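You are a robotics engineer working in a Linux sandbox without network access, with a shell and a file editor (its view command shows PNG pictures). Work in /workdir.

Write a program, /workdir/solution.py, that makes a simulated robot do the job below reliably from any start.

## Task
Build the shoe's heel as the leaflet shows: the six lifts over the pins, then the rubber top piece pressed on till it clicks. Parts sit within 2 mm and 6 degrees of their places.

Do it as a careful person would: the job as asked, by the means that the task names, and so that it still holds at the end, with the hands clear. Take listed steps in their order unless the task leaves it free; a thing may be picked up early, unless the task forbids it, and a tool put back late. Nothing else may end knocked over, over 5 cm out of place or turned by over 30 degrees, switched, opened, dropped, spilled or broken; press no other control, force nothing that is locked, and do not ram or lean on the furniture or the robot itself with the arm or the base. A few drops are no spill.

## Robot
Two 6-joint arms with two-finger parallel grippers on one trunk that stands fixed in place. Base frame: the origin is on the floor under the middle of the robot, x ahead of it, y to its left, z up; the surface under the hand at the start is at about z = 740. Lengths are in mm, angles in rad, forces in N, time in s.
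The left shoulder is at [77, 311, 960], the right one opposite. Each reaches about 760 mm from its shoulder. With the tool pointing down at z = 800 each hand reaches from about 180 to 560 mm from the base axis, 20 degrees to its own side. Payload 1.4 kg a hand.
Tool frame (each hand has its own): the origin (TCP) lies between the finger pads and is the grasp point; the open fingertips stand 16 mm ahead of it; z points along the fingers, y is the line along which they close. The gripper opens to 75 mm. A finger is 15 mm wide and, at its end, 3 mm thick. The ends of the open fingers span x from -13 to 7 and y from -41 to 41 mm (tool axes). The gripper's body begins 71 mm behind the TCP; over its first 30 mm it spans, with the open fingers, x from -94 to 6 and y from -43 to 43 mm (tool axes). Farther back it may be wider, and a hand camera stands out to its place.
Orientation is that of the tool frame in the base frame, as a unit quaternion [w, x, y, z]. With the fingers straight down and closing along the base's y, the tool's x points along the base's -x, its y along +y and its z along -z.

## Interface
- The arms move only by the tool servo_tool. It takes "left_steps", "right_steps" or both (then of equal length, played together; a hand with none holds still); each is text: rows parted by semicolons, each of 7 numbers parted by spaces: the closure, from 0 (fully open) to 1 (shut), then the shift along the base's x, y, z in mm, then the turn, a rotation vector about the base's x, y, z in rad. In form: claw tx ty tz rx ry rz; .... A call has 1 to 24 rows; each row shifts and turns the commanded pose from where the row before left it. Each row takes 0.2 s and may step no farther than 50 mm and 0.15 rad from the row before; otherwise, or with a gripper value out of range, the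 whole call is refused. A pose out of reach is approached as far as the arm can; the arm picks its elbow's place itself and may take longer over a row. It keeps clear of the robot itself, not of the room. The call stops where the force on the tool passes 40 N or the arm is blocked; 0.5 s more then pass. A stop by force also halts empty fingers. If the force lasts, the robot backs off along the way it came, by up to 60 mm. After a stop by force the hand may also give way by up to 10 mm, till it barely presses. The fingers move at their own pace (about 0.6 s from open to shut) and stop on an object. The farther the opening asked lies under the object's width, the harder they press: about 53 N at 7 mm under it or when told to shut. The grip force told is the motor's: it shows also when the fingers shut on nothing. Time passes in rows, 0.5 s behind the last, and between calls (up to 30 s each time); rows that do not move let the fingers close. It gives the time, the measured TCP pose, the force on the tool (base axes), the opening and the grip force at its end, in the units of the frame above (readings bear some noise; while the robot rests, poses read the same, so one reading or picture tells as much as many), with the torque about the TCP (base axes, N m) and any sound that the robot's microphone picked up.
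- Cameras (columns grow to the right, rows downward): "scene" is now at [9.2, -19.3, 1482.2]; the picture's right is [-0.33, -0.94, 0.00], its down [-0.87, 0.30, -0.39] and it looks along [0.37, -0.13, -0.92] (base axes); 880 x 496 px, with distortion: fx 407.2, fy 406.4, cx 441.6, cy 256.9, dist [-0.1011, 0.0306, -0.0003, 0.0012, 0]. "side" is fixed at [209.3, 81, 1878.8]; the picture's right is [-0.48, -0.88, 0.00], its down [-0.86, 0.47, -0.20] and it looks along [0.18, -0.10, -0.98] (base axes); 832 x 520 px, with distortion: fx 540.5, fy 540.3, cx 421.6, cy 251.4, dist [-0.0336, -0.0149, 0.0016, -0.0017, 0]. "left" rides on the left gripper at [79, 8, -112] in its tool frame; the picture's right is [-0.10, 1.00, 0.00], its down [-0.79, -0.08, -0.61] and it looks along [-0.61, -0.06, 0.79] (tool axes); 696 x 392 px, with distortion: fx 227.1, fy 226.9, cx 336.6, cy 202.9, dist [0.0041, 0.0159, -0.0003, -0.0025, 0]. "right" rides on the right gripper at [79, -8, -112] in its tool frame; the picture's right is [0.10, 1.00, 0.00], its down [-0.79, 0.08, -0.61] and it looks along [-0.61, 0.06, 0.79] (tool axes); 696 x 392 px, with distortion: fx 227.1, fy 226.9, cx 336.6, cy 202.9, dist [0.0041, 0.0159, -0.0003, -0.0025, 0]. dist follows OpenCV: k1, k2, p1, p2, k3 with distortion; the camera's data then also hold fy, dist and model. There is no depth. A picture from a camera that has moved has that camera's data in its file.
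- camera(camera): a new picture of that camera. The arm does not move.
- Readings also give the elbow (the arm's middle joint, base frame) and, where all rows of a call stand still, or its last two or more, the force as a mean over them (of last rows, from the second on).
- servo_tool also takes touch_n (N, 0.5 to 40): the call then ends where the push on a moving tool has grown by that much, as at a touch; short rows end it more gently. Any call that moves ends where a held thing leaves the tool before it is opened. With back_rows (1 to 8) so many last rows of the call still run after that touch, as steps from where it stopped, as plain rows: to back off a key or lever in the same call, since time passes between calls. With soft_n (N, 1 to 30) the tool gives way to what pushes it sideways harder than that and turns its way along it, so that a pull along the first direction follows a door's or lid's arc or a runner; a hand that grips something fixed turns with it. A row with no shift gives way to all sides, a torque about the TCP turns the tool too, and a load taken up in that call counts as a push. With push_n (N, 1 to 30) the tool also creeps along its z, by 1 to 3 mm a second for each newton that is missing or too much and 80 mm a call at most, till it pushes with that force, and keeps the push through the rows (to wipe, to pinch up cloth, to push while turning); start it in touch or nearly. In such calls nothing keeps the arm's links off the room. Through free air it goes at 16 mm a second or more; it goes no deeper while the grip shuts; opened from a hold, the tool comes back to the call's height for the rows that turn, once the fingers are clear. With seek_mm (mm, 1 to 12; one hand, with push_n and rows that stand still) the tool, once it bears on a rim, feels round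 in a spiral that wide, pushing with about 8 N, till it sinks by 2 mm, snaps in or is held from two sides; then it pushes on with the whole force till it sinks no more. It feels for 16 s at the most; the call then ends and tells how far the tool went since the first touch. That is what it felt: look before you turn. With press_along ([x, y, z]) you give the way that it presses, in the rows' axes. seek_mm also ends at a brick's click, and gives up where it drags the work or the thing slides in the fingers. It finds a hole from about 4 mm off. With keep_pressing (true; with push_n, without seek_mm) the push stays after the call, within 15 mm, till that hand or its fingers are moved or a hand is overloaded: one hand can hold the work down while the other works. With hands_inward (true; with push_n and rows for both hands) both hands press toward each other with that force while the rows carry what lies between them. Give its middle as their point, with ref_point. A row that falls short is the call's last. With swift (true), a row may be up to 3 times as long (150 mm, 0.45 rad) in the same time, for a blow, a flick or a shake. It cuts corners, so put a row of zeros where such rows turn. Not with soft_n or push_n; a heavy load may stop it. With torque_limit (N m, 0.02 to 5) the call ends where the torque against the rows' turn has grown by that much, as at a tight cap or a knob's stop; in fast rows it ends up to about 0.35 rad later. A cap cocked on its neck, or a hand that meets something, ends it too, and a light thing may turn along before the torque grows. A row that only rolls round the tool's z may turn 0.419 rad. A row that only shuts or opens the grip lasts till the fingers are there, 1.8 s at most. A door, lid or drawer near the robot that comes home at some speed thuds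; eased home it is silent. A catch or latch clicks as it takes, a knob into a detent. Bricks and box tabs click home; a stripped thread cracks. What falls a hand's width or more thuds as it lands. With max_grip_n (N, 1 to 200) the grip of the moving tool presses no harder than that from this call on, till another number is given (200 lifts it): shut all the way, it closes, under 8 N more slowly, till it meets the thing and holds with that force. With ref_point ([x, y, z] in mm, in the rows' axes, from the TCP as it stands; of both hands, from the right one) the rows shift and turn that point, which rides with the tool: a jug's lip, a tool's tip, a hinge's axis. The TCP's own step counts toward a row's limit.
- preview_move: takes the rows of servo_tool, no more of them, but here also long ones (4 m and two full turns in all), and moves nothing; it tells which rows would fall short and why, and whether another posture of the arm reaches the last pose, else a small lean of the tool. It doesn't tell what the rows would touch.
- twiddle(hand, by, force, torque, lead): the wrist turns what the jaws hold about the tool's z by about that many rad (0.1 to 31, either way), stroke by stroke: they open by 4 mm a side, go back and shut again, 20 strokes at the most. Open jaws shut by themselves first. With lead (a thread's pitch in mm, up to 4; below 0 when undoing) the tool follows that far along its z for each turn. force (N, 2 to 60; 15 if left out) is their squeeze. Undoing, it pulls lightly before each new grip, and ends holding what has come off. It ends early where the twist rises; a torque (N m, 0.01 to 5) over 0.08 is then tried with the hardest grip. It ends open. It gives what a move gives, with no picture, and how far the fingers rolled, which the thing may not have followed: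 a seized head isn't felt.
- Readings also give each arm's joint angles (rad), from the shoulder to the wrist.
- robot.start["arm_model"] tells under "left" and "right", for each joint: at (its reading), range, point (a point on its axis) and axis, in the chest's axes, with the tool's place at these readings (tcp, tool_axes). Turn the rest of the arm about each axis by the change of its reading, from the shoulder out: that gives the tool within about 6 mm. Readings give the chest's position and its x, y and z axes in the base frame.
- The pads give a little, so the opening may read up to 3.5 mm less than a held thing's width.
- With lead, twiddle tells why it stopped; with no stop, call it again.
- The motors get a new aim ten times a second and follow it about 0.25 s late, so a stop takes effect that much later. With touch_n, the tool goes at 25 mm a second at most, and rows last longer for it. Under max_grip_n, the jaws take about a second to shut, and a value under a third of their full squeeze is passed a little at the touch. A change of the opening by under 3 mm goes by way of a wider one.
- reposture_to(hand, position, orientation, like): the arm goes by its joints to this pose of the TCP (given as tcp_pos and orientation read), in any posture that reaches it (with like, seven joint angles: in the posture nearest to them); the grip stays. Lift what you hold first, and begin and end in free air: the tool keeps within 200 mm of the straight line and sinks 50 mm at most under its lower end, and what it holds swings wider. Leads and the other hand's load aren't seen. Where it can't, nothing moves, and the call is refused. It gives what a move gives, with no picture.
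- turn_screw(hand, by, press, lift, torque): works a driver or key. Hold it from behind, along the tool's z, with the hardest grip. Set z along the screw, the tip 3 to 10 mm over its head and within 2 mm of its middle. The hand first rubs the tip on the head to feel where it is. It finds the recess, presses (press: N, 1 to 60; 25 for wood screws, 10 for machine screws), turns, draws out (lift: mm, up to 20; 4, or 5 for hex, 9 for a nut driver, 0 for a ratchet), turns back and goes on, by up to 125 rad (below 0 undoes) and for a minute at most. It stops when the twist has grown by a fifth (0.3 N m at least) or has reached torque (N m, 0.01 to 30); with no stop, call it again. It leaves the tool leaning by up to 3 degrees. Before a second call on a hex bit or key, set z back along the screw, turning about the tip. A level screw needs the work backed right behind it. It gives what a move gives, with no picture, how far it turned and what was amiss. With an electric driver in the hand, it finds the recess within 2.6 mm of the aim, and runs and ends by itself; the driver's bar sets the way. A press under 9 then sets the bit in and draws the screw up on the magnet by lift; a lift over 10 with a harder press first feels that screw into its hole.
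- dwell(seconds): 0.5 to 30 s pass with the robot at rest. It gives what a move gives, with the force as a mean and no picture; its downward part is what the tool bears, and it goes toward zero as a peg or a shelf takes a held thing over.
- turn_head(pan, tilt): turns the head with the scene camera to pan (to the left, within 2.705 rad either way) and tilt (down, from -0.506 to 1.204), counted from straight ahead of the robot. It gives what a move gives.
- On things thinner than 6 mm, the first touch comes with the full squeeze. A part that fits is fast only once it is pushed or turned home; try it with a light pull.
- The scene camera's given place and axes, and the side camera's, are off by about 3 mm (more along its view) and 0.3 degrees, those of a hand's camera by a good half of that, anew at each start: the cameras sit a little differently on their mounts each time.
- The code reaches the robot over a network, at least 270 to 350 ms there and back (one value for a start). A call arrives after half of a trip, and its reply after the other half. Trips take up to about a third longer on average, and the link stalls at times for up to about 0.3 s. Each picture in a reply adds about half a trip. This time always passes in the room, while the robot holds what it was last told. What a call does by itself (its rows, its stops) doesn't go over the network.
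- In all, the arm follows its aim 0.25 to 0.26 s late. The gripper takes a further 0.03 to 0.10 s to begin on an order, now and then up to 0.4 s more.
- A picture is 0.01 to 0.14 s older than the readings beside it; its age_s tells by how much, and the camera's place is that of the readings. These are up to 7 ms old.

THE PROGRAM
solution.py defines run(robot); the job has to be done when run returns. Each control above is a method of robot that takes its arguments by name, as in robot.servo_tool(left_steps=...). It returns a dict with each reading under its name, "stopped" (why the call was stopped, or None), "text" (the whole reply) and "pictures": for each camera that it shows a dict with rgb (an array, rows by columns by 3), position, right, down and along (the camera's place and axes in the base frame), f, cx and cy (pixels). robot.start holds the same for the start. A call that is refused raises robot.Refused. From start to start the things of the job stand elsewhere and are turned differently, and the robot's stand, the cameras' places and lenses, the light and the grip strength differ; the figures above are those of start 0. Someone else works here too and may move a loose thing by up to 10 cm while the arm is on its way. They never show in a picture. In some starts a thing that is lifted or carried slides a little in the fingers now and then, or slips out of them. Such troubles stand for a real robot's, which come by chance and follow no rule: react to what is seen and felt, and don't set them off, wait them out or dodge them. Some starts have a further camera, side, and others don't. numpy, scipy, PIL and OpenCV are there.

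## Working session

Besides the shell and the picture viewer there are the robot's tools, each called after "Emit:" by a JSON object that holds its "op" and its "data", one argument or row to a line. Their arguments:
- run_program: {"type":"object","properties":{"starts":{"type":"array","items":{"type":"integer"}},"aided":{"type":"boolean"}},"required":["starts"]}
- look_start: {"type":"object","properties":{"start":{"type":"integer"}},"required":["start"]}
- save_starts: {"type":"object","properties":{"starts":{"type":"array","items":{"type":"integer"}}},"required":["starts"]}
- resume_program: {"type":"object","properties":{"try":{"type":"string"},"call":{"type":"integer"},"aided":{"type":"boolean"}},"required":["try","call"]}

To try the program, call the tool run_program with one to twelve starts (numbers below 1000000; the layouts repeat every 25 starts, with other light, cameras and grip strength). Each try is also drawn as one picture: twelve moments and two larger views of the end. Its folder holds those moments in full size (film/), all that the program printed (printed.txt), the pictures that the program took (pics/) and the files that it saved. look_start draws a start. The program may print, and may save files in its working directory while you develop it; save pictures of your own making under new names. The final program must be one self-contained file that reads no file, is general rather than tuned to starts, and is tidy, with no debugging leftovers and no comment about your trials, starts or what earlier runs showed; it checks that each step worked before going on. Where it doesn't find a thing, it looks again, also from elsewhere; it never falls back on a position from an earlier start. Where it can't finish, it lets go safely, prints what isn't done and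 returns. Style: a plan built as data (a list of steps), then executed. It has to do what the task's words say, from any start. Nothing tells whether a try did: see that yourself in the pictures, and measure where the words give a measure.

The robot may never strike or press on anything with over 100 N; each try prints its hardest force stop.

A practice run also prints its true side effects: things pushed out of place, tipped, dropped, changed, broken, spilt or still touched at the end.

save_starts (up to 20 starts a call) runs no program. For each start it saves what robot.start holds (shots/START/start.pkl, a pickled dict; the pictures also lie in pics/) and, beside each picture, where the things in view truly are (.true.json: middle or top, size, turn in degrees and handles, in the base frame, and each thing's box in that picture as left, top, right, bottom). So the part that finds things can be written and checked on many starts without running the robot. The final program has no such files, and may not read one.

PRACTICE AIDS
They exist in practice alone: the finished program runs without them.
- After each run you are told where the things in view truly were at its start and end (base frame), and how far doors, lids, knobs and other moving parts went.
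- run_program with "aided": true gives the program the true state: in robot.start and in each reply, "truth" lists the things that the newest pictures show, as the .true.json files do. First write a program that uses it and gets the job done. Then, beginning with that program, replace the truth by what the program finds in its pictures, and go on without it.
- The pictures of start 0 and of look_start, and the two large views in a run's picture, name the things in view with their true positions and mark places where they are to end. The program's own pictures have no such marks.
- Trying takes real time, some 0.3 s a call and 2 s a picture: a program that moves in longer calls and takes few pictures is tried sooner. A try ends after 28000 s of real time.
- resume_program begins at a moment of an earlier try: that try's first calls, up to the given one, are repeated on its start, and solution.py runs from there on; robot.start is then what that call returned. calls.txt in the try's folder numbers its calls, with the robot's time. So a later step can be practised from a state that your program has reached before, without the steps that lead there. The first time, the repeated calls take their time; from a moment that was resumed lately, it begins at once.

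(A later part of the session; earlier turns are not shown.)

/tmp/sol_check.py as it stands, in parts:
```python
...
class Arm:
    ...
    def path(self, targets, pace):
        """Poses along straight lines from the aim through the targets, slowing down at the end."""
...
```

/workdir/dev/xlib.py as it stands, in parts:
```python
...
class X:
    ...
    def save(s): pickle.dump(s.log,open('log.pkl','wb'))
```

```bash
cd /workdir; sed -n 780,1119p solution.py
```

```text
            return Chart(view, TABLE_Z).find(part, trust)
        return fit

    def on_shoe(self, view, part):
        """Look for the part on the shoe. How it is turned there is left to the hand's camera."""
        chart = Chart(view, SEAT_Z + max(20, part.seat))
        over_sole = box_distance(transform(inverse(self.shoe_pose), chart.places), (-25, -22, 0), (200, 22, 60)) < 0
        fit = chart.find(part, over_sole * self.trust(chart))
        pose = pose_of(transform(fit.pose, part.middle), yaw=angles_of(self.shoe_pose)[2]) @ pose_of(-part.middle)
        return Fit(pose, fit.support)

    def sight(self, arm, part, expected, wide):
        """The pose of a loose part as this hand's camera sees it."""
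        view, fingers = arm.look(), arm.gripper()
        depths = (-24, -12, 0, 12, 24) if wide else (-6, 0, 6)
        guesses = variations(view, expected, depths, (-6, 0, 6), (0,), (-5, 0, 5), part.middle)
        fit = search_part(view, part, guesses, 50 if wide else 16, (20, 20, 20, 4, 4, 10), fingers)
        if wide and fit.support < 0.55:
            tilts = (-36, -18, 0, 18, 36)
            guesses = variations(view, expected, (-18, 0, 18), range(0, 360, 15), tilts, tilts, part.middle)
            fit = best_of([fit, search_part(view, part, guesses, 50, (20, 20, 20, 10, 10, 10), fingers, keep=30)])
        if fit.support < 0.25:
            self.tried_in_vain.append(expected)
            raise Setback(f"the {part.name} is not where it was seen")
        return fit.pose

    # Moving about

    def clearance(self, tool):
        """How far the open hand at this pose stays from the robot's platform, the shoe and the loose parts."""
        boxes = [(np.eye(4), *PLATFORM_BOX)]
        boxes += [(self.shoe_pose, *box) for box in SHOE_BOXES if self.shoe_pose is not None]
        boxes += [(pose, part.body.min(0) - [0, 0, 20], part.body.max(0)) for part, pose in self.loose.items()]
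        return min(box_distance(transform(inverse(pose) @ tool, HAND_POINTS), low, high).min()
                   for pose, low, high in boxes)

    def room_to_grasp(self, tool):
        """The clearance as far as it matters, less for each grasp like this one that has failed."""
        alike = sum(np.less(gap_between(tool, failed), (30, 8)).all() for failed in self.failed_grasps)
        return min(ROOM, self.clearance(tool)) - 8 * alike

    @staticmethod
    def can_work_at(arm, tool):
        return arm.reaches(tool) and arm.reaches(shifted(tool, (0, 0, 35)))

    def travel(self, arm, target, pace=35.0):
        """Go to the target by the lowest way that keeps clear."""
        def raised(pose, level):
            return shifted(pose, (0, 0, max(0, level - pose[2, 3])))

        routes = [[target]]
        for level in SEAT_Z + np.array([0, 40, 80]):
            start, end = raised(arm.aim, level), raised(target, level)
            routes += [[*stops, target] for stops in ([start], [end], [start, end]) if all(map(arm.reaches, stops))]
        enough = min(22, self.clearance(arm.aim), self.clearance(target)) - 2
        arm.go(*max(routes, key=lambda route: min(enough, *map(self.clearance, arm.path(route, 15.0)))), pace=pace)

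    def park(self, arm):
        if not arm.is_parked:
            self.travel(arm, arm.parked)

    # Fetching a part

    def fetch(self, part):
        """Get the part into the right hand, by way of the mat if that hand cannot take it as it lies."""
        pose = self.locate(part)
        for _ in range(7):
            arm, grip, place = self.choose_grasp(part, pose)
            self.park(self.left if arm is self.right else self.right)
            self.travel(arm, shifted(pose @ grip, HOVER))
            try:
                expected, pose = pose, self.sight(arm, part, pose, wide=True)
                tighter = self.room_to_grasp(pose @ grip) < self.room_to_grasp(expected @ grip) - 12
                if tighter or np.greater(gap_between(expected, pose), (45, 12)).any():
                    continue
                self.grasp(arm, part, pose, grip)
            except Setback:
                self.failed_grasps.append(pose @ grip)
                raise
            self.tried_in_vain, self.failed_grasps = [], []
            if place is None:
                return
            self.rise(arm, 45)
            self.put_down(arm, place @ inverse(arm.hold))
            pose = self.locate(part)
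        raise Setback(f"the right hand cannot take the {part.name}")

    def choose_grasp(self, part, pose):
        """The arm, the grip and, unless the part can go straight to the pins, a place for it on the mat."""
        options = []
        tilt = angles_of(pose)[1]
        grip = grip_on(part, self.lean + tilt * (abs(tilt) > 8))
        room = self.room_to_grasp(pose @ grip)
        if room > -ROOM and self.can_work_at(self.right, pose @ grip):
            if room >= ROOM:
                return self.right, grip, None
            options.append((20 * (ROOM - room), self.right, grip, None))
        bare = self.relay_place()
        for arm, turn, lean in product((self.left, self.right), (0, 180, 90, -90), range(-20, 41, 10)):
            grip = grip_on(part, lean, turn)
            room = self.room_to_grasp(pose @ grip)
            if room < -ROOM or not self.can_work_at(arm, pose @ grip):
                continue
            for miss in sorted(range(-150, 151, 30), key=abs):
                place = bare @ pose_of(yaw=miss)
                if self.clearance(place @ grip) > 5 and self.can_work_at(arm, place @ grip):
                    cost = RELAY_COST + 20 * (ROOM - room) + abs(miss) + abs(lean - 20) + 15 * bool(turn % 180)
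                    options.append((cost, arm, grip, place))
                    break
        if not options:
            raise Setback(f"the {part.name} is out of reach")
        return min(options, key=lambda option: option[0])[1:]

    def relay_place(self):
        """A bare patch of the mat, for a part that is turned like the shoe."""
        def clutter(spot):
            parts = sum(np.linalg.norm(pose[:3, 3] - spot) < 100 for pose in self.loose.values())
            return parts + max(0.05, 1 - self.bench.mat_share(spot, 0, 60))
        return pose_of(min(RELAY_SPOTS, key=clutter), yaw=angles_of(self.shoe_pose)[2])

    def grasp(self, arm, part, pose, grip):
        """Look again from close above the part, go down and grip it."""
        arm.go(shifted(pose @ grip, (0, 0, 14)), pace=10)
        pose = self.sight(arm, part, pose, wide=False)
        arm.settle(pose @ grip)
        arm.hold = inverse(arm.tool) @ pose
        arm.set_opening(0)
        self.check_grip(arm, part)

    @staticmethod
    def check_grip(arm, part):
        span = part.width if abs(arm.hold[1, 1]) > 0.7 else part.length
        if abs(arm.opening + 1.5 - span) > 3.5:
            raise Setback(f"the {part.name} is not held by its rim")

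    @staticmethod
    def rise(arm, height):
        arm.go(shifted(arm.aim, (0, 0, height)), pace=12)

    def put_down(self, arm, tool):
        self.travel(arm, shifted(tool, HOVER), pace=25)
        arm.go(shifted(tool, (0, 0, 14)), pace=12)
        if not arm.lower(40):
            raise Setback("the mat was not felt")
        self.let_go(arm, 50)
        self.park(arm)

    def let_go(self, arm, height):
        """Ease any push, open the fingers and rise."""
        arm.play(arm.path([shifted(arm.aim, (0, 0, arm.tool[2, 3] - arm.aim[2, 3] - 2))], 10.0))
        arm.hold = None
        arm.set_opening(FULL_OPENING)
        self.rise(arm, height)

    # Working at the heel. Places are measured from the pins' tips, in level axes along the shoe.

    @property
    def tips(self):
        return pose_of(transform(self.heel, (0, 0, PIN_HEIGHT)), yaw=angles_of(self.heel)[2])

    def over_pins(self, x, y, z):
        """The right tool's pose that holds its part at this place, lying like the heel seat."""
        pose = self.heel.copy()
        pose[:3, 3] = transform(self.tips, (x, y, z))
        return pose @ inverse(self.right.hold)

    def offset(self):
        """The place of the part in the right hand."""
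        return (inverse(self.tips) @ self.right.tool @ self.right.hold)[:3, 3]

    def is_on_pins(self):
        """Whether the pins are in the holes of the part in the right hand."""
        x, y, z = self.offset()
        askew = gap_between(self.heel, self.right.tool @ self.right.hold)[1]
        return np.hypot(x, y) < 6 and askew < 12 and (z < -1.5 or self.right.clicked)

    def find_heel(self, view, blockers):
        """Fit the shoe to a picture of the right hand's camera."""
        fit = refine(view, self.shoe, self.heel, (3, 3, 3, 2, 2, 2), blockers)
        if not self.heel_seen or fit.support < 0.5:
            guesses = variations(view, self.heel, (-12, 0, 12), (-4, 0, 4), (-4, 0, 4), (-4, 0, 4))
            fit = best_of([fit, search(view, self.shoe, guesses, 40, (20, 20, 20, 5, 5, 6), blockers, keep=8)])
        self.heel_seen = fit.support > 0.4
        if not self.heel_seen:
            raise Setback("the heel is not where it was seen")
        self.heel = fit.pose

    def measure(self, part):
        """Measure, in one picture, how the part sits in the right hand and where the heel is."""
        arm = self.right
        self.check_grip(arm, part)
        view, expected, spread = arm.look(), arm.tool @ arm.hold, (5, 5, 5, 4, 6, 4)
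        guesses = variations(view, expected, (-5, 0, 5), (0,), (0,), range(-24, 25, 6), PADS)
        fit = max(matches(view, part, guesses, 16, spread, (), keep=8), default=NO_FIT,
                  key=lambda fit: fit.support - 0.01 * min(5, gap_between(expected, fit.pose)[1]))
        if fit.support < 0.4:
            raise Setback(f"the {part.name} is not seen in the fingers")
        arm.hold = inverse(arm.tool) @ fit.pose
        self.find_heel(view, arm.gripper() + [transform(fit.pose, part.body)])
        if np.greater(gap_between(grip_on(part, self.lean), inverse(arm.hold)), (12, 14)).any():
            raise Setback(f"the {part.name} has slid in the fingers")

    def carry(self, part):
        """Bring the part over the pins from behind the heel, unless it was taken from on them."""
        if self.is_on_pins():
            return
        self.right.clicked = False
        height = 18 if self.heel_seen else 35
        self.rise(self.right, 35)
        if self.offset()[2] < 0 or np.hypot(*self.offset()[:2]) > 60:
            self.travel(self.right, self.over_pins(-75, 0, height), pace=25)
        self.right.go(self.over_pins(0, 0, height), pace=20)
        self.measure(part)

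    def thread(self, part):
        """Set the part on the pins' tips and slide it to and fro until they enter its holes."""
        if self.is_on_pins():
            return
        for lanes in ((0, 0), (1, -1, 0)):
            self.right.settle(self.over_pins(0, 0, 6), tries=1)
            self.measure(part)
            if self.feel_for_holes(part, lanes):
                return
            self.right.go(shifted(self.right.tool, (0, 0, 8)), pace=5)
        raise Setback(f"the {part.name} does not go onto the pins")

    def feel_for_holes(self, part, lanes):
        """Go down circling; if the part stays on the tips, creep along each lane in turn, pressing lightly."""
        arm = self.right
        x, y, level = part.bias, 0.0, 0.0
        arm.settle(self.over_pins(x, y, 4), tries=3)
        descent = [self.over_pins(x - 0.5, y, z) for z in np.linspace(3, -9, 17)]
        arm.play(circling(descent, [2.0] * 8 + [3.0] * 8 + [0]))
        way = -1 if self.offset()[0] > part.bias + 0.8 else 1
        for lane in lanes:
            for _ in range(16):
                at = self.offset()
                if abs(x - at[0]) > 9:  # it no longer follows the aim: the pins have caught it
                    x, y = at[:2]
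                    for push in (7, 11):
                        arm.sway(self.over_pins(x, y, at[2] - push), 2.5)
                if self.has_sunk(part):
                    return True
                if way * (at[0] - part.bias) > 3.5:
                    break
                if at[2] > level - 1.5:
                    x += 1.2 * way
                    y += 0.5 * (lane - at[1])
                level = at[2]
                arm.sway(self.over_pins(x, y, level - 7), 3.5)
            way = -way
        return self.has_sunk(part)

    def has_sunk(self, part):
        return self.right.clicked or self.offset()[2] < -min(5.0, 0.6 * part.depth)

    def seat(self, lift):
        """Guide the lift down the pins and let go of it."""
        arm = self.right
        self.measure(lift)
        if not self.is_on_pins():
            raise Setback(f"the {lift.name} is not on the pins")
        x, y, z = self.offset()
        arm.play(arm.path([self.over_pins(x, y, min(z - 2, 3 - lift.depth))], 3.0))
        for _ in range(4):
            arm.sway(shifted(arm.aim, (0, 0, -5)), 2.5)
            if self.offset()[2] < 1.5 - lift.depth:
                break
        self.let_go(arm, 30)

    def press(self, top):
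        """Push the top piece down until it clicks, and a little more."""
        arm = self.right
        self.measure(top)
        x, y, z = self.offset()
        for push in range(10, 60, 6):
            arm.play(arm.path([self.over_pins(x, y, z - push)], 4.0))
            if arm.clicked and push >= 22:
                return self.let_go(arm, 30)
        raise Setback(f"the {top.name} does not click")

    def check(self, part):
        """See that the part lies in its place on the heel."""
        arm = self.right
        view = arm.look()
        seat = pose_of((0, 0, part.seat))
        self.find_heel(view, arm.gripper() + [transform(self.heel @ seat, part.body)])
        guesses = [self.heel @ pose_of((0, 0, z)) for z in np.arange(part.seat, PIN_HEIGHT + 1, 4)]
        fit = search_part(view, part, guesses, 6, (1, 1, 10, 3, 3, 2), arm.gripper())
        if fit.support < 0.2 or np.greater(gap_between(self.heel @ seat, fit.pose), (5, 8)).any():
            raise Setback(f"the {part.name} is not seen in its place")
        self.shoe.stack.append(part)

    def withdraw(self, part):
        self.right.go(self.tips @ pose_of((-40, 0, 40)) @ grip_on(part, self.lean))
        self.park(self.right)

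    def free_hands(self, _):
        """Leave a held part on the pins if it is on them, else on the mat, and park the arms."""
        for arm in (self.right, self.left):
            if arm.is_parked:
                continue
            if arm.hold is None or arm.opening < 12 or (arm is self.right and self.is_on_pins()):
                self.let_go(arm, 45)
                self.park(arm)
            else:
                self.rise(arm, 45)
                self.put_down(arm, self.relay_place() @ grip_on(BROWN, self.lean))


Step = namedtuple("Step", "action part")


def make_plan():
    """The steps in the leaflet's order."""
    plan = [Step(Job.prepare, None)]
    for part in PARTS:
        actions = (Job.find_shoe, Job.fetch, Job.carry, Job.thread, Job.seat if part.pierced else Job.press,
                   Job.check, Job.withdraw)
        plan += [Step(action, part) for action in actions]
    return plan


def run(robot):
    """Carry out the plan. After a setback, free the hands and take up the first part that is not yet on."""
    job, plan, setbacks = Job(robot), make_plan(), Counter()
    steps = list(plan)
    while steps:
        action, part = steps.pop(0)
        try:
            action(job, part)
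        except (Setback, robot.Refused) as setback:
            print(f"Setback: {setback}")
            done = len(job.shoe.stack)
            setbacks[done] += 1
            steps = [Step(Job.free_hands, None)] if setbacks[done] <= MAX_SETBACKS + 2 else []
            if setbacks[done] <= MAX_SETBACKS:
                steps += [step for step in plan if step.part in PARTS[done:]]
    missing = PARTS[len(job.shoe.stack):]
    print("Not done: " + ", ".join(part.name for part in missing) if missing else "The heel is built.")
```

Emit:
{"op": "run_program", "data": {
  "starts": [116,219,322,16,17,18,19,20,21,22,23,24],
  "aided": false
}}

```text
start 116: the program ran to its end; ended at 580 s after 290 calls; force stops 0; side effects: none; picture: runs/021_start116/film.png
truly, at the start (base frame, mm): upturned shoe middle [580.0, -45.0, 820.0], turned -79.0 degrees; brown heel lift middle [538.0, -342.0, 761.0], turned -77.0 degrees; cream heel lift middle [443.0, 245.0, 761.0], turned -77.0 degrees; red heel lift middle [440.0, -258.0, 761.0], turned -70.0 degrees; blue heel lift middle [567.0, 200.0, 761.0], turned -70.0 degrees; green heel lift middle [483.0, 163.0, 761.0], turned -55.0 degrees; orange heel lift middle [534.0, -251.0, 761.0], turned -94.0 degrees; rubber top piece middle [531.0, 285.0, 762.0], turned -65.0 degrees; heel lift board middle [503.0, 222.0, 749.0], turned -65.0 degrees; heel lift board middle [488.0, -301.0, 749.0], turned -85.0 degrees
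truly, at the end (base frame, mm): upturned shoe middle [580.0, -45.0, 820.0], turned -79.0 degrees; brown heel lift middle [490.0, -63.0, 861.0], turned -79.0 degrees; cream heel lift middle [490.0, -63.0, 867.0], turned -78.0 degrees; red heel lift middle [492.0, -63.0, 873.0], turned -79.0 degrees; blue heel lift middle [492.0, -63.0, 879.0], turned -78.0 degrees; green heel lift middle [493.0, -63.0, 885.0], turned -79.0 degrees; orange heel lift middle [494.0, -63.0, 891.0], turned -79.0 degrees; rubber top piece middle [495.0, -62.0, 899.0], turned -78.0 degrees; heel lift board middle [488.0, -301.0, 749.0], turned -85.0 degrees; cream tray middle [383.0, 735.0, 757.0], turned -90.0 degrees; heel lift board middle [503.0, 222.0, 749.0], turned -65.0 degrees
The heel is built.

start 219: the program ran to its end; ended at 629 s after 302 calls; force stops 0; side effects: none; picture: runs/021_start219/film.png
truly, at the start (base frame, mm): upturned shoe middle [570.0, -37.0, 820.0], turned -92.0 degrees; brown heel lift middle [521.0, -329.0, 761.0], turned -77.0 degrees; cream heel lift middle [474.0, 290.0, 761.0], turned -105.0 degrees; red heel lift middle [423.0, -245.0, 761.0], turned -70.0 degrees; blue heel lift middle [562.0, 192.0, 761.0], turned -98.0 degrees; green heel lift middle [471.0, 198.0, 761.0], turned -83.0 degrees; orange heel lift middle [517.0, -238.0, 761.0], turned -94.0 degrees; rubber top piece middle [570.0, 284.0, 762.0], turned -93.0 degrees; heel lift board middle [471.0, -287.0, 749.0], turned -85.0 degrees; cream tray middle [383.0, 735.0, 757.0], turned -90.0 degrees; heel lift board middle [516.0, 241.0, 749.0], turned -93.0 degrees
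truly, at the end (base frame, mm): upturned shoe middle [570.0, -37.0, 820.0], turned -92.0 degrees; brown heel lift middle [478.0, -33.0, 861.0], turned -92.0 degrees; cream heel lift middle [479.0, -33.0, 867.0], turned -92.0 degrees; red heel lift middle [480.0, -33.0, 873.0], turned -92.0 degrees; blue heel lift middle [481.0, -33.0, 879.0], turned -92.0 degrees; green heel lift middle [482.0, -34.0, 885.0], turned -92.0 degrees; orange heel lift middle [482.0, -33.0, 891.0], turned -91.0 degrees; rubber top piece middle [483.0, -33.0, 899.0], turned -92.0 degrees; heel lift board middle [471.0, -287.0, 749.0], turned -85.0 degrees; cream tray middle [383.0, 735.0, 757.0], turned -90.0 degrees; heel lift board middle [516.0, 241.0, 749.0], turned -93.0 degrees
The heel is built.

start 322: the program ran to its end; ended at 622 s after 313 calls; force stops 0; side effects: none; picture: runs/021_start322/film.png
truly, at the start (base frame, mm): upturned shoe middle [568.0, -27.0, 820.0], turned -87.0 degrees; brown heel lift middle [537.0, -356.0, 761.0], turned -95.0 degrees; cream heel lift middle [454.0, 273.0, 761.0], turned -103.0 degrees; red heel lift middle [469.0, -246.0, 761.0], turned -88.0 degrees; blue heel lift middle [547.0, 180.0, 761.0], turned -96.0 degrees; green heel lift middle [456.0, 181.0, 761.0], turned -81.0 degrees; orange heel lift middle [561.0, -268.0, 761.0], turned -112.0 degrees; rubber top piece middle [551.0, 272.0, 762.0], turned -91.0 degrees; heel lift board middle [502.0, -301.0, 749.0], turned -103.0 degrees; cream tray middle [383.0, 735.0, 757.0], turned -90.0 degrees; heel lift board middle [499.0, 226.0, 749.0], turned -91.0 degrees
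truly, at the end (base frame, mm): upturned shoe middle [568.0, -27.0, 820.0], turned -87.0 degrees; brown heel lift middle [477.0, -32.0, 861.0], turned -87.0 degrees; cream heel lift middle [477.0, -32.0, 867.0], turned -87.0 degrees; red heel lift middle [479.0, -32.0, 873.0], turned -87.0 degrees; blue heel lift middle [479.0, -31.0, 879.0], turned -87.0 degrees; green heel lift middle [480.0, -32.0, 885.0], turned -87.0 degrees; orange heel lift middle [481.0, -31.0, 891.0], turned -87.0 degrees; rubber top piece middle [482.0, -31.0, 899.0], turned -86.0 degrees; heel lift board middle [502.0, -301.0, 749.0], turned -103.0 degrees; cream tray middle [383.0, 735.0, 757.0], turned -90.0 degrees; heel lift board middle [499.0, 226.0, 749.0], turned -91.0 degrees
Setback: the right arm stopped: stopped in row 1 (right hand): the held thing left the tool; the commanded pose is now the measured one
The heel is built.

start 16: the program ran to its end; ended at 639 s after 314 calls; force stops 0; side effects: none; picture: runs/021_start16/film.png
truly, at the start (base frame, mm): upturned shoe middle [580.0, -45.0, 820.0], turned -79.0 degrees; brown heel lift middle [538.0, -342.0, 761.0], turned -77.0 degrees; cream heel lift middle [443.0, 245.0, 761.0], turned -77.0 degrees; red heel lift middle [440.0, -258.0, 761.0], turned -70.0 degrees; blue heel lift middle [567.0, 200.0, 761.0], turned -70.0 degrees; green heel lift middle [483.0, 163.0, 761.0], turned -55.0 degrees; orange heel lift middle [534.0, -251.0, 761.0], turned -94.0 degrees; rubber top piece middle [531.0, 285.0, 762.0], turned -65.0 degrees; cream tray middle [383.0, 735.0, 757.0], turned -90.0 degrees; heel lift board middle [488.0, -301.0, 749.0], turned -85.0 degrees
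truly, at the end (base frame, mm): upturned shoe middle [580.0, -45.0, 820.0], turned -79.0 degrees; brown heel lift middle [490.0, -64.0, 861.0], turned -79.0 degrees; cream heel lift middle [491.0, -63.0, 867.0], turned -78.0 degrees; red heel lift middle [492.0, -63.0, 873.0], turned -79.0 degrees; blue heel lift middle [493.0, -63.0, 879.0], turned -79.0 degrees; green heel lift middle [493.0, -62.0, 885.0], turned -79.0 degrees; orange heel lift middle [495.0, -62.0, 891.0], turned -80.0 degrees; rubber top piece middle [495.0, -62.0, 899.0], turned -78.0 degrees; heel lift board middle [488.0, -301.0, 749.0], turned -85.0 degrees; cream tray middle [383.0, 735.0, 757.0], turned -90.0 degrees; heel lift board middle [503.0, 222.0, 749.0], turned -65.0 degrees
The heel is built.

start 17: the program ran to its end; ended at 664 s after 308 calls; force stops 0; side effects: none; picture: runs/021_start17/film.png
truly, at the start (base frame, mm): upturned shoe middle [576.0, -18.0, 820.0], turned -91.0 degrees; brown heel lift middle [551.0, -323.0, 761.0], turned -68.0 degrees; cream heel lift middle [463.0, 292.0, 761.0], turned -110.0 degrees; red heel lift middle [441.0, -256.0, 761.0], turned -61.0 degrees; blue heel lift middle [543.0, 188.0, 761.0], turned -103.0 degrees; green heel lift middle [452.0, 202.0, 761.0], turned -88.0 degrees; orange heel lift middle [533.0, -234.0, 761.0], turned -85.0 degrees; rubber top piece middle [558.0, 279.0, 762.0], turned -98.0 degrees; cream tray middle [383.0, 735.0, 757.0], turned -90.0 degrees; heel lift board middle [495.0, -290.0, 749.0], turned -76.0 degrees; heel lift board middle [501.0, 241.0, 749.0], turned -98.0 degrees
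truly, at the end (base frame, mm): upturned shoe middle [576.0, -18.0, 820.0], turned -91.0 degrees; brown heel lift middle [484.0, -16.0, 861.0], turned -91.0 degrees; cream heel lift middle [484.0, -17.0, 867.0], turned -91.0 degrees; red heel lift middle [485.0, -17.0, 873.0], turned -90.0 degrees; blue heel lift middle [487.0, -16.0, 879.0], turned -90.0 degrees; green heel lift middle [487.0, -16.0, 885.0], turned -91.0 degrees; orange heel lift middle [488.0, -17.0, 891.0], turned -91.0 degrees; rubber top piece middle [489.0, -17.0, 899.0], turned -91.0 degrees; heel lift board middle [495.0, -290.0, 749.0], turned -76.0 degrees; cream tray middle [383.0, 735.0, 757.0], turned -90.0 degrees; heel lift board middle [501.0, 241.0, 749.0], turned -98.0 degrees
The heel is built.

start 18: the program ran to its end; ended at 619 s after 302 calls; force stops 0; side effects: none; picture: runs/021_start18/film.png
truly, at the start (base frame, mm): upturned shoe middle [568.0, -30.0, 820.0], turned -89.0 degrees; brown heel lift middle [530.0, -370.0, 761.0], turned -95.0 degrees; cream heel lift middle [452.0, 281.0, 761.0], turned -102.0 degrees; red heel lift middle [462.0, -260.0, 761.0], turned -88.0 degrees; blue heel lift middle [546.0, 189.0, 761.0], turned -95.0 degrees; green heel lift middle [454.0, 190.0, 761.0], turned -80.0 degrees; orange heel lift middle [554.0, -282.0, 761.0], turned -112.0 degrees; rubber top piece middle [548.0, 281.0, 762.0], turned -90.0 degrees; cream tray middle [383.0, 735.0, 757.0], turned -90.0 degrees; heel lift board middle [495.0, -315.0, 749.0], turned -103.0 degrees; heel lift board middle [497.0, 235.0, 749.0], turned -90.0 degrees
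truly, at the end (base frame, mm): upturned shoe middle [568.0, -30.0, 820.0], turned -89.0 degrees; brown heel lift middle [476.0, -31.0, 861.0], turned -89.0 degrees; cream heel lift middle [477.0, -31.0, 867.0], turned -89.0 degrees; red heel lift middle [478.0, -31.0, 873.0], turned -89.0 degrees; blue heel lift middle [479.0, -31.0, 879.0], turned -89.0 degrees; green heel lift middle [480.0, -31.0, 885.0], turned -89.0 degrees; orange heel lift middle [481.0, -31.0, 891.0], turned -89.0 degrees; rubber top piece middle [481.0, -31.0, 899.0], turned -89.0 degrees; heel lift board middle [495.0, -315.0, 749.0], turned -103.0 degrees; cream tray middle [383.0, 735.0, 757.0], turned -90.0 degrees; heel lift board middle [497.0, 235.0, 749.0], turned -90.0 degrees
Setback: the cream lift is not where it was seen
The heel is built.

start 19: the program ran to its end; ended at 690 s after 344 calls; force stops 0; side effects: none; picture: runs/021_start19/film.png
truly, at the start (base frame, mm): upturned shoe middle [570.0, -37.0, 820.0], turned -92.0 degrees; brown heel lift middle [521.0, -329.0, 761.0], turned -77.0 degrees; cream heel lift middle [474.0, 290.0, 761.0], turned -105.0 degrees; red heel lift middle [423.0, -245.0, 761.0], turned -70.0 degrees; blue heel lift middle [562.0, 192.0, 761.0], turned -98.0 degrees; green heel lift middle [471.0, 198.0, 761.0], turned -83.0 degrees; orange heel lift middle [517.0, -238.0, 761.0], turned -94.0 degrees; rubber top piece middle [570.0, 284.0, 762.0], turned -93.0 degrees; heel lift board middle [471.0, -287.0, 749.0], turned -85.0 degrees; cream tray middle [383.0, 735.0, 757.0], turned -90.0 degrees; heel lift board middle [516.0, 241.0, 749.0], turned -93.0 degrees
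truly, at the end (base frame, mm): upturned shoe middle [570.0, -37.0, 820.0], turned -92.0 degrees; brown heel lift middle [478.0, -33.0, 861.0], turned -92.0 degrees; cream heel lift middle [479.0, -33.0, 867.0], turned -92.0 degrees; red heel lift middle [480.0, -33.0, 873.0], turned -92.0 degrees; blue heel lift middle [481.0, -33.0, 879.0], turned -92.0 degrees; green heel lift middle [482.0, -33.0, 885.0], turned -92.0 degrees; orange heel lift middle [483.0, -33.0, 891.0], turned -92.0 degrees; rubber top piece middle [483.0, -33.0, 899.0], turned -92.0 degrees; heel lift board middle [471.0, -287.0, 749.0], turned -85.0 degrees; cream tray middle [383.0, 735.0, 757.0], turned -90.0 degrees; heel lift board middle [516.0, 241.0, 749.0], turned -93.0 degrees
Setback: the blue lift is not where it was seen
The heel is built.

start 20: the program ran to its end; ended at 594 s after 300 calls; force stops 0; side effects: none; picture: runs/021_start20/film.png
truly, at the start (base frame, mm): upturned shoe middle [580.0, -45.0, 820.0], turned -88.0 degrees; brown heel lift middle [545.0, -359.0, 761.0], turned -79.0 degrees; cream heel lift middle [444.0, 273.0, 761.0], turned -99.0 degrees; red heel lift middle [450.0, -272.0, 761.0], turned -72.0 degrees; blue heel lift middle [542.0, 185.0, 761.0], turned -92.0 degrees; green heel lift middle [451.0, 182.0, 761.0], turned -77.0 degrees; orange heel lift middle [544.0, -268.0, 761.0], turned -96.0 degrees; rubber top piece middle [540.0, 277.0, 762.0], turned -87.0 degrees; heel lift board middle [496.0, -316.0, 749.0], turned -87.0 degrees; cream tray middle [383.0, 735.0, 757.0], turned -90.0 degrees; heel lift board middle [491.0, 229.0, 749.0], turned -87.0 degrees
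truly, at the end (base frame, mm): upturned shoe middle [580.0, -45.0, 820.0], turned -88.0 degrees; brown heel lift middle [488.0, -48.0, 861.0], turned -88.0 degrees; cream heel lift middle [489.0, -48.0, 867.0], turned -88.0 degrees; red heel lift middle [490.0, -48.0, 873.0], turned -88.0 degrees; blue heel lift middle [491.0, -48.0, 879.0], turned -88.0 degrees; green heel lift middle [492.0, -48.0, 885.0], turned -88.0 degrees; orange heel lift middle [493.0, -47.0, 891.0], turned -88.0 degrees; rubber top piece middle [493.0, -48.0, 899.0], turned -88.0 degrees; heel lift board middle [496.0, -316.0, 749.0], turned -87.0 degrees; cream tray middle [383.0, 735.0, 757.0], turned -90.0 degrees; heel lift board middle [491.0, 229.0, 749.0], turned -87.0 degrees
The heel is built.

start 21: the program ran to its end; ended at 632 s after 317 calls; force stops 0; side effects: none; picture: runs/021_start21/film.png
truly, at the start (base frame, mm): upturned shoe middle [573.0, -71.0, 820.0], turned -107.0 degrees; brown heel lift middle [534.0, -387.0, 761.0], turned -91.0 degrees; cream heel lift middle [460.0, 276.0, 761.0], turned -101.0 degrees; red heel lift middle [459.0, -282.0, 761.0], turned -84.0 degrees; blue heel lift middle [556.0, 186.0, 761.0], turned -94.0 degrees; green heel lift middle [465.0, 185.0, 761.0], turned -79.0 degrees; orange heel lift middle [552.0, -298.0, 761.0], turned -108.0 degrees; rubber top piece middle [557.0, 279.0, 762.0], turned -89.0 degrees; heel lift board middle [496.0, -335.0, 749.0], turned -99.0 degrees; cream tray middle [383.0, 735.0, 757.0], turned -90.0 degrees; heel lift board middle [506.0, 231.0, 749.0], turned -89.0 degrees
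truly, at the end (base frame, mm): upturned shoe middle [573.0, -71.0, 820.0], turned -107.0 degrees; brown heel lift middle [486.0, -45.0, 861.0], turned -107.0 degrees; cream heel lift middle [486.0, -45.0, 867.0], turned -107.0 degrees; red heel lift middle [487.0, -45.0, 873.0], turned -106.0 degrees; blue heel lift middle [488.0, -45.0, 879.0], turned -106.0 degrees; green heel lift middle [489.0, -45.0, 885.0], turned -106.0 degrees; orange heel lift middle [490.0, -46.0, 891.0], turned -106.0 degrees; rubber top piece middle [490.0, -46.0, 899.0], turned -107.0 degrees; heel lift board middle [496.0, -335.0, 749.0], turned -99.0 degrees; cream tray middle [383.0, 735.0, 757.0], turned -90.0 degrees; heel lift board middle [506.0, 231.0, 749.0], turned -89.0 degrees
The heel is built.

start 22: the program ran to its end; ended at 602 s after 299 calls; force stops 0; side effects: none; picture: runs/021_start22/film.png
truly, at the start (base frame, mm): upturned shoe middle [568.0, -27.0, 820.0], turned -87.0 degrees; brown heel lift middle [537.0, -356.0, 761.0], turned -95.0 degrees; cream heel lift middle [454.0, 273.0, 761.0], turned -103.0 degrees; red heel lift middle [469.0, -246.0, 761.0], turned -88.0 degrees; blue heel lift middle [547.0, 180.0, 761.0], turned -96.0 degrees; green heel lift middle [456.0, 181.0, 761.0], turned -81.0 degrees; orange heel lift middle [561.0, -268.0, 761.0], turned -112.0 degrees; rubber top piece middle [551.0, 272.0, 762.0], turned -91.0 degrees; heel lift board middle [499.0, 226.0, 749.0], turned -91.0 degrees; heel lift board middle [502.0, -301.0, 749.0], turned -103.0 degrees
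truly, at the end (base frame, mm): upturned shoe middle [568.0, -27.0, 820.0], turned -87.0 degrees; brown heel lift middle [477.0, -32.0, 861.0], turned -87.0 degrees; cream heel lift middle [478.0, -31.0, 867.0], turned -87.0 degrees; red heel lift middle [478.0, -32.0, 873.0], turned -86.0 degrees; blue heel lift middle [479.0, -32.0, 879.0], turned -86.0 degrees; green heel lift middle [481.0, -32.0, 885.0], turned -87.0 degrees; orange heel lift middle [481.0, -31.0, 891.0], turned -87.0 degrees; rubber top piece middle [482.0, -32.0, 899.0], turned -87.0 degrees; heel lift board middle [502.0, -301.0, 749.0], turned -103.0 degrees; cream tray middle [383.0, 735.0, 757.0], turned -90.0 degrees; heel lift board middle [499.0, 226.0, 749.0], turned -91.0 degrees
The heel is built.

start 23: the program ran to its end; ended at 636 s after 309 calls; force stops 0; side effects: none; picture: runs/021_start23/film.png
truly, at the start (base frame, mm): upturned shoe middle [586.0, -14.0, 820.0], turned -89.0 degrees; brown heel lift middle [546.0, -343.0, 761.0], turned -76.0 degrees; cream heel lift middle [441.0, 259.0, 761.0], turned -86.0 degrees; red heel lift middle [446.0, -262.0, 761.0], turned -69.0 degrees; blue heel lift middle [556.0, 196.0, 761.0], turned -79.0 degrees; green heel lift middle [468.0, 172.0, 761.0], turned -64.0 degrees; orange heel lift middle [540.0, -252.0, 761.0], turned -93.0 degrees; rubber top piece middle [534.0, 285.0, 762.0], turned -74.0 degrees; heel lift board middle [497.0, 227.0, 749.0], turned -74.0 degrees; heel lift board middle [495.0, -303.0, 749.0], turned -84.0 degrees
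truly, at the end (base frame, mm): upturned shoe middle [586.0, -14.0, 820.0], turned -89.0 degrees; brown heel lift middle [494.0, -16.0, 861.0], turned -89.0 degrees; cream heel lift middle [495.0, -15.0, 867.0], turned -89.0 degrees; red heel lift middle [496.0, -15.0, 873.0], turned -89.0 degrees; blue heel lift middle [497.0, -15.0, 879.0], turned -90.0 degrees; green heel lift middle [498.0, -15.0, 885.0], turned -91.0 degrees; orange heel lift middle [498.0, -15.0, 891.0], turned -91.0 degrees; rubber top piece middle [499.0, -15.0, 899.0], turned -89.0 degrees; heel lift board middle [495.0, -303.0, 749.0], turned -84.0 degrees; cream tray middle [383.0, 735.0, 757.0], turned -90.0 degrees; heel lift board middle [497.0, 227.0, 749.0], turned -74.0 degrees
The heel is built.

start 24: the program ran to its end; ended at 679 s after 343 calls; force stops 0; side effects: none; picture: runs/021_start24/film.png
truly, at the start (base frame, mm): upturned shoe middle [588.0, -42.0, 820.0], turned -94.0 degrees; brown heel lift middle [523.0, -377.0, 761.0], turned -81.0 degrees; cream heel lift middle [472.0, 271.0, 761.0], turned -107.0 degrees; red heel lift middle [431.0, -286.0, 761.0], turned -74.0 degrees; blue heel lift middle [557.0, 171.0, 761.0], turned -100.0 degrees; green heel lift middle [466.0, 180.0, 761.0], turned -85.0 degrees; orange heel lift middle [526.0, -286.0, 761.0], turned -98.0 degrees; rubber top piece middle [568.0, 262.0, 762.0], turned -95.0 degrees; heel lift board middle [476.0, -332.0, 749.0], turned -89.0 degrees; cream tray middle [383.0, 735.0, 757.0], turned -90.0 degrees
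truly, at the end (base frame, mm): upturned shoe middle [588.0, -42.0, 820.0], turned -94.0 degrees; brown heel lift middle [497.0, -35.0, 861.0], turned -94.0 degrees; cream heel lift middle [498.0, -34.0, 867.0], turned -94.0 degrees; red heel lift middle [499.0, -34.0, 873.0], turned -94.0 degrees; blue heel lift middle [499.0, -34.0, 879.0], turned -94.0 degrees; green heel lift middle [500.0, -34.0, 885.0], turned -94.0 degrees; orange heel lift middle [501.0, -35.0, 891.0], turned -94.0 degrees; rubber top piece middle [502.0, -35.0, 899.0], turned -94.0 degrees; heel lift board middle [476.0, -332.0, 749.0], turned -89.0 degrees; cream tray middle [383.0, 735.0, 757.0], turned -90.0 degrees; heel lift board middle [512.0, 221.0, 749.0], turned -95.0 degrees
Setback: the right arm stopped: stopped in row 8 (right hand): the held thing left the tool; the commanded pose is now the measured one
The heel is built.
```

View /workdir/runs/021_start24/film.png

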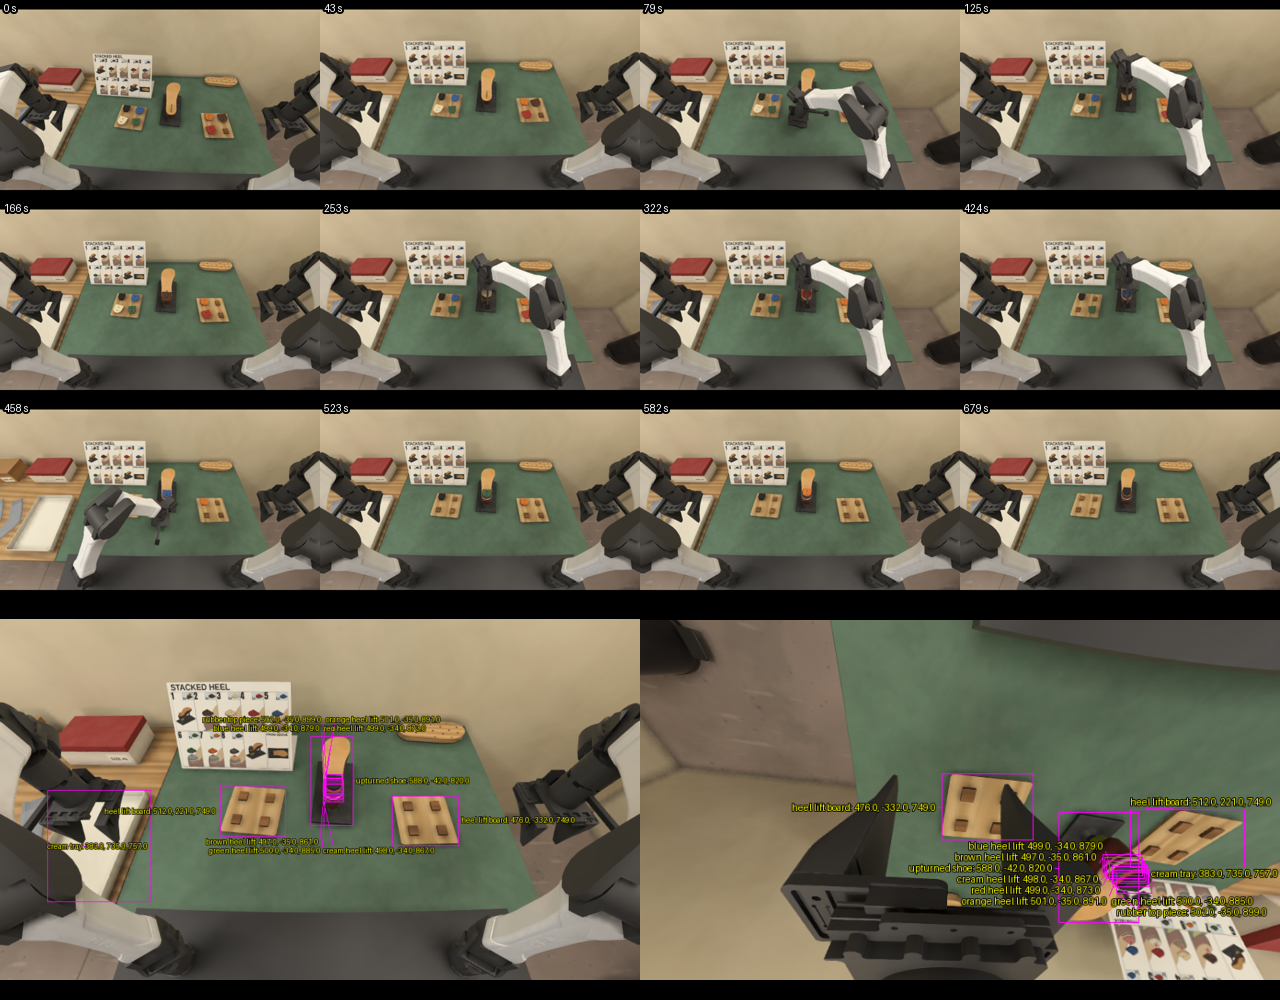

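View /workdir/runs/021_start322/film.png

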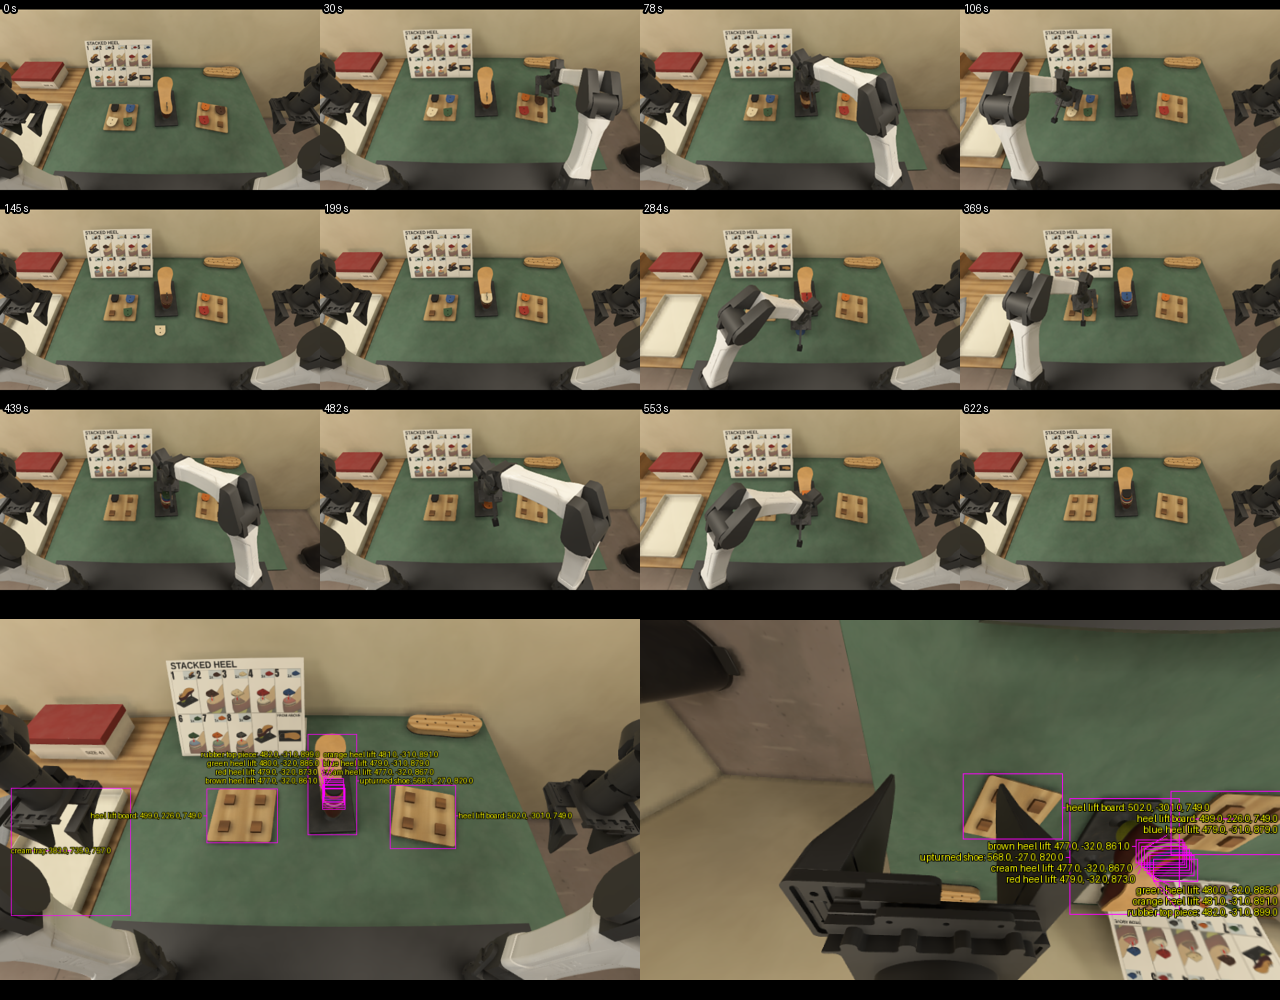

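```bash
cd /workdir; cmp solution.py /tmp/sol_check.py && echo same; ls runs/021_start24; ls runs/021_start24/pics | wc -l; for s in 24 322 18 19; do echo == $s; cat runs/021_start$s/printed.txt; grep -n -i -E "left the tool|thud|stopped" runs/021_start$s/calls.txt | cut -c1-220 | head; done; head -c 1500 runs/021_start24/calls.txt
```

```text
same
calls.txt
film
film.png
pics
printed.txt
solution.py
164
== 24
Setback: the right arm stopped: stopped in row 8 (right hand): the held thing left the tool; the commanded pose is now the measured one
The heel is built.
== 322
Setback: the right arm stopped: stopped in row 1 (right hand): the held thing left the tool; the commanded pose is now the measured one
The heel is built.
== 18
Setback: the cream lift is not where it was seen
The heel is built.
== 19
Setback: the blue lift is not where it was seen
The heel is built.
1 1.3 s servo_tool
2 2.6 s servo_tool
3 2.9 s camera
4 4.5 s servo_tool
5 5.7 s servo_tool
6 6.0 s camera
7 7.6 s turn_head
8 7.9 s camera
9 10.1 s turn_head
10 10.4 s camera
11 14.4 s servo_tool
12 14.7 s camera
13 16.9 s servo_tool
14 17.2 s camera
15 21.3 s servo_tool
16 24.7 s servo_tool
17 28.1 s servo_tool
18 29.7 s servo_tool
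19 31.3 s servo_tool
20 33.8 s servo_tool
21 35.0 s servo_tool
22 37.0 s servo_tool
23 38.8 s servo_tool
24 41.7 s servo_tool
25 43.0 s turn_head
26 43.3 s camera
27 45.6 s turn_head
28 45.9 s camera
29 50.4 s servo_tool
30 50.7 s camera
31 59.6 s servo_tool
32 59.9 s camera
33 62.2 s servo_tool
34 62.5 s camera
35 66.5 s servo_tool
36 70.0 s servo_tool
37 71.5 s servo_tool
38 73.4 s servo_tool
39 78.7 s servo_tool
40 80.5 s servo_tool
41 81.7 s servo_tool
42 82.9 s servo_tool
43 84.1 s servo_tool
44 85.3 s servo_tool
45 86.5 s servo_tool
46 88.1 s servo_tool
47 90.1 s servo_tool
48 94.5 s servo_tool
49 95.8 s turn_head
50 96.1 s camera
51 101.5 s servo_tool
52 101.8 s camera
53 104.1 s servo_tool
54 104.5 s camera
55 108.5 s servo_tool
56 112.0 s servo_tool
57 113.5 s servo_tool
58 115.1 s servo_tool
59 117.8 s servo_tool
60 119.6 s servo_tool
61 119.9 s camera
62 124.6 s servo_tool
63 124.9 s camera
64 128.7 s servo_tool
65 133.0 s servo_tool
66 134.8 s servo_tool
67 136.6 s servo_tool
68 138.3 s servo_tool
69 140.2 s servo_tool
70 142.0 s servo_tool
71 143.8 s servo_tool
72 145.6 s servo_tool
73 145.9 s camera
74 149.4 s servo_tool
75 151.2 s s
```

```bash
cd /workdir; python3 - <<'E'
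import glob, os
from PIL import Image, ImageDraw
starts=[116,219,322,16,17,18,19,20,21,22,23,24]
W,H=320,260
sheet=Image.new("RGB",(4*W,3*H))
for i,s in enumerate(starts):
    p=sorted(glob.glob(f"runs/021_start{s}/pics/*_right.png"))[-1]
    im=Image.open(p).convert("RGB").rotate(180)
    c=im.crop((270,110,450,256)).resize((W,H),Image.LANCZOS)
    ImageDraw.Draw(c).text((4,4),f"{s} {os.path.basename(p)}",fill=(255,255,0))
    sheet.paste(c,((i%4)*W,(i//4)*H))
sheet.save("tmp/final_heels.png")
E
for s in 24 322 18 19; do echo == $s; ls runs/021_start$s/pics/*.png | xargs -n1 basename | sed 's/.png//' | tr '\n' ' '; echo; done
```

```text
== 24
000_left 000_right 000_scene 000_side 003_right 007_left 009_scene 011_scene 013_right 016_right 032_scene 034_scene 036_right 039_right 041_right 063_scene 066_right 068_right 077_right 080_right 092_right 099_right 104_scene 106_scene 108_left 110_left 133_scene 135_right 137_right 145_right 148_right 154_right 160_right 165_scene 167_scene 169_right 171_right 179_right 181_right 186_right 193_right 197_scene 199_scene 201_left 203_left 225_scene 227_right 229_right 235_right 238_right 241_right 248_right 252_scene 254_scene 256_left 258_left 276_scene 278_right 280_right 286_right 288_right 292_right 298_right 302_scene 304_scene 306_right 308_right 315_right 318_right 322_right 328_right 332_scene 334_scene 336_left 338_left 357_scene 359_right 361_right 369_right 371_right 375_right 382_right 
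== 322
000_left 000_right 000_scene 000_side 003_right 007_left 009_scene 011_scene 013_right 016_right 029_scene 031_scene 033_right 036_right 045_right 048_right 052_right 059_right 065_scene 067_scene 069_left 072_left 096_scene 098_right 101_right 109_right 112_right 115_right 122_right 127_scene 129_scene 131_right 133_right 140_right 143_right 146_right 153_right 157_scene 159_scene 161_left 163_left 183_scene 185_right 187_right 194_right 196_right 200_right 206_right 210_scene 212_scene 214_left 216_left 237_scene 239_right 241_right 243_right 251_right 253_right 256_right 263_right 267_scene 269_scene 271_right 273_right 282_right 284_right 289_right 296_right 300_scene 302_scene 304_left 306_left 327_scene 329_right 331_right 337_right 339_right 343_right 350_right 
== 18
000_left 000_right 000_scene 000_side 003_right 007_left 009_scene 011_scene 013_right 016_right 025_right 028_right 032_right 039_right 045_scene 047_scene 049_left 052_left 073_scene 075_right 083_scene 085_scene 087_right 090_right 098_right 101_right 106_right 113_right 118_scene 120_scene 122_right 124_right 133_right 135_right 141_right 148_right 152_scene 154_scene 156_left 158_left 176_scene 178_right 180_right 187_right 189_right 193_right 199_right 203_scene 205_scene 207_left 209_left 228_scene 230_right 232_right 241_right 243_right 248_right 254_right 258_scene 260_scene 262_right 264_right 272_right 274_right 277_right 286_right 290_scene 292_scene 294_left 296_left 313_scene 315_right 317_right 323_right 325_right 332_right 339_right 
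== 19
000_left 000_right 000_scene 000_side 003_right 007_left 009_scene 011_scene 013_right 016_right 024_right 027_right 056_right 064_right 069_scene 071_scene 073_left 076_left 096_scene 098_right 101_right 109_right 112_right 117_right 124_right 129_scene 131_scene 133_right 135_right 144_right 146_right 150_right 156_right 161_scene 163_scene 165_left 167_left 186_scene 188_right 195_scene 197_scene 199_left 201_left 221_scene 223_right 225_right 234_right 236_right 239_right 246_right 250_scene 252_scene 254_left 256_left 275_scene 277_right 279_right 285_right 287_right 293_right 299_right 304_scene 306_scene 308_right 310_right 317_right 320_right 324_right 330_right 334_scene 336_scene 338_left 340_left 359_scene 361_right 363_right 370_right 372_right 378_right 385_right 
```

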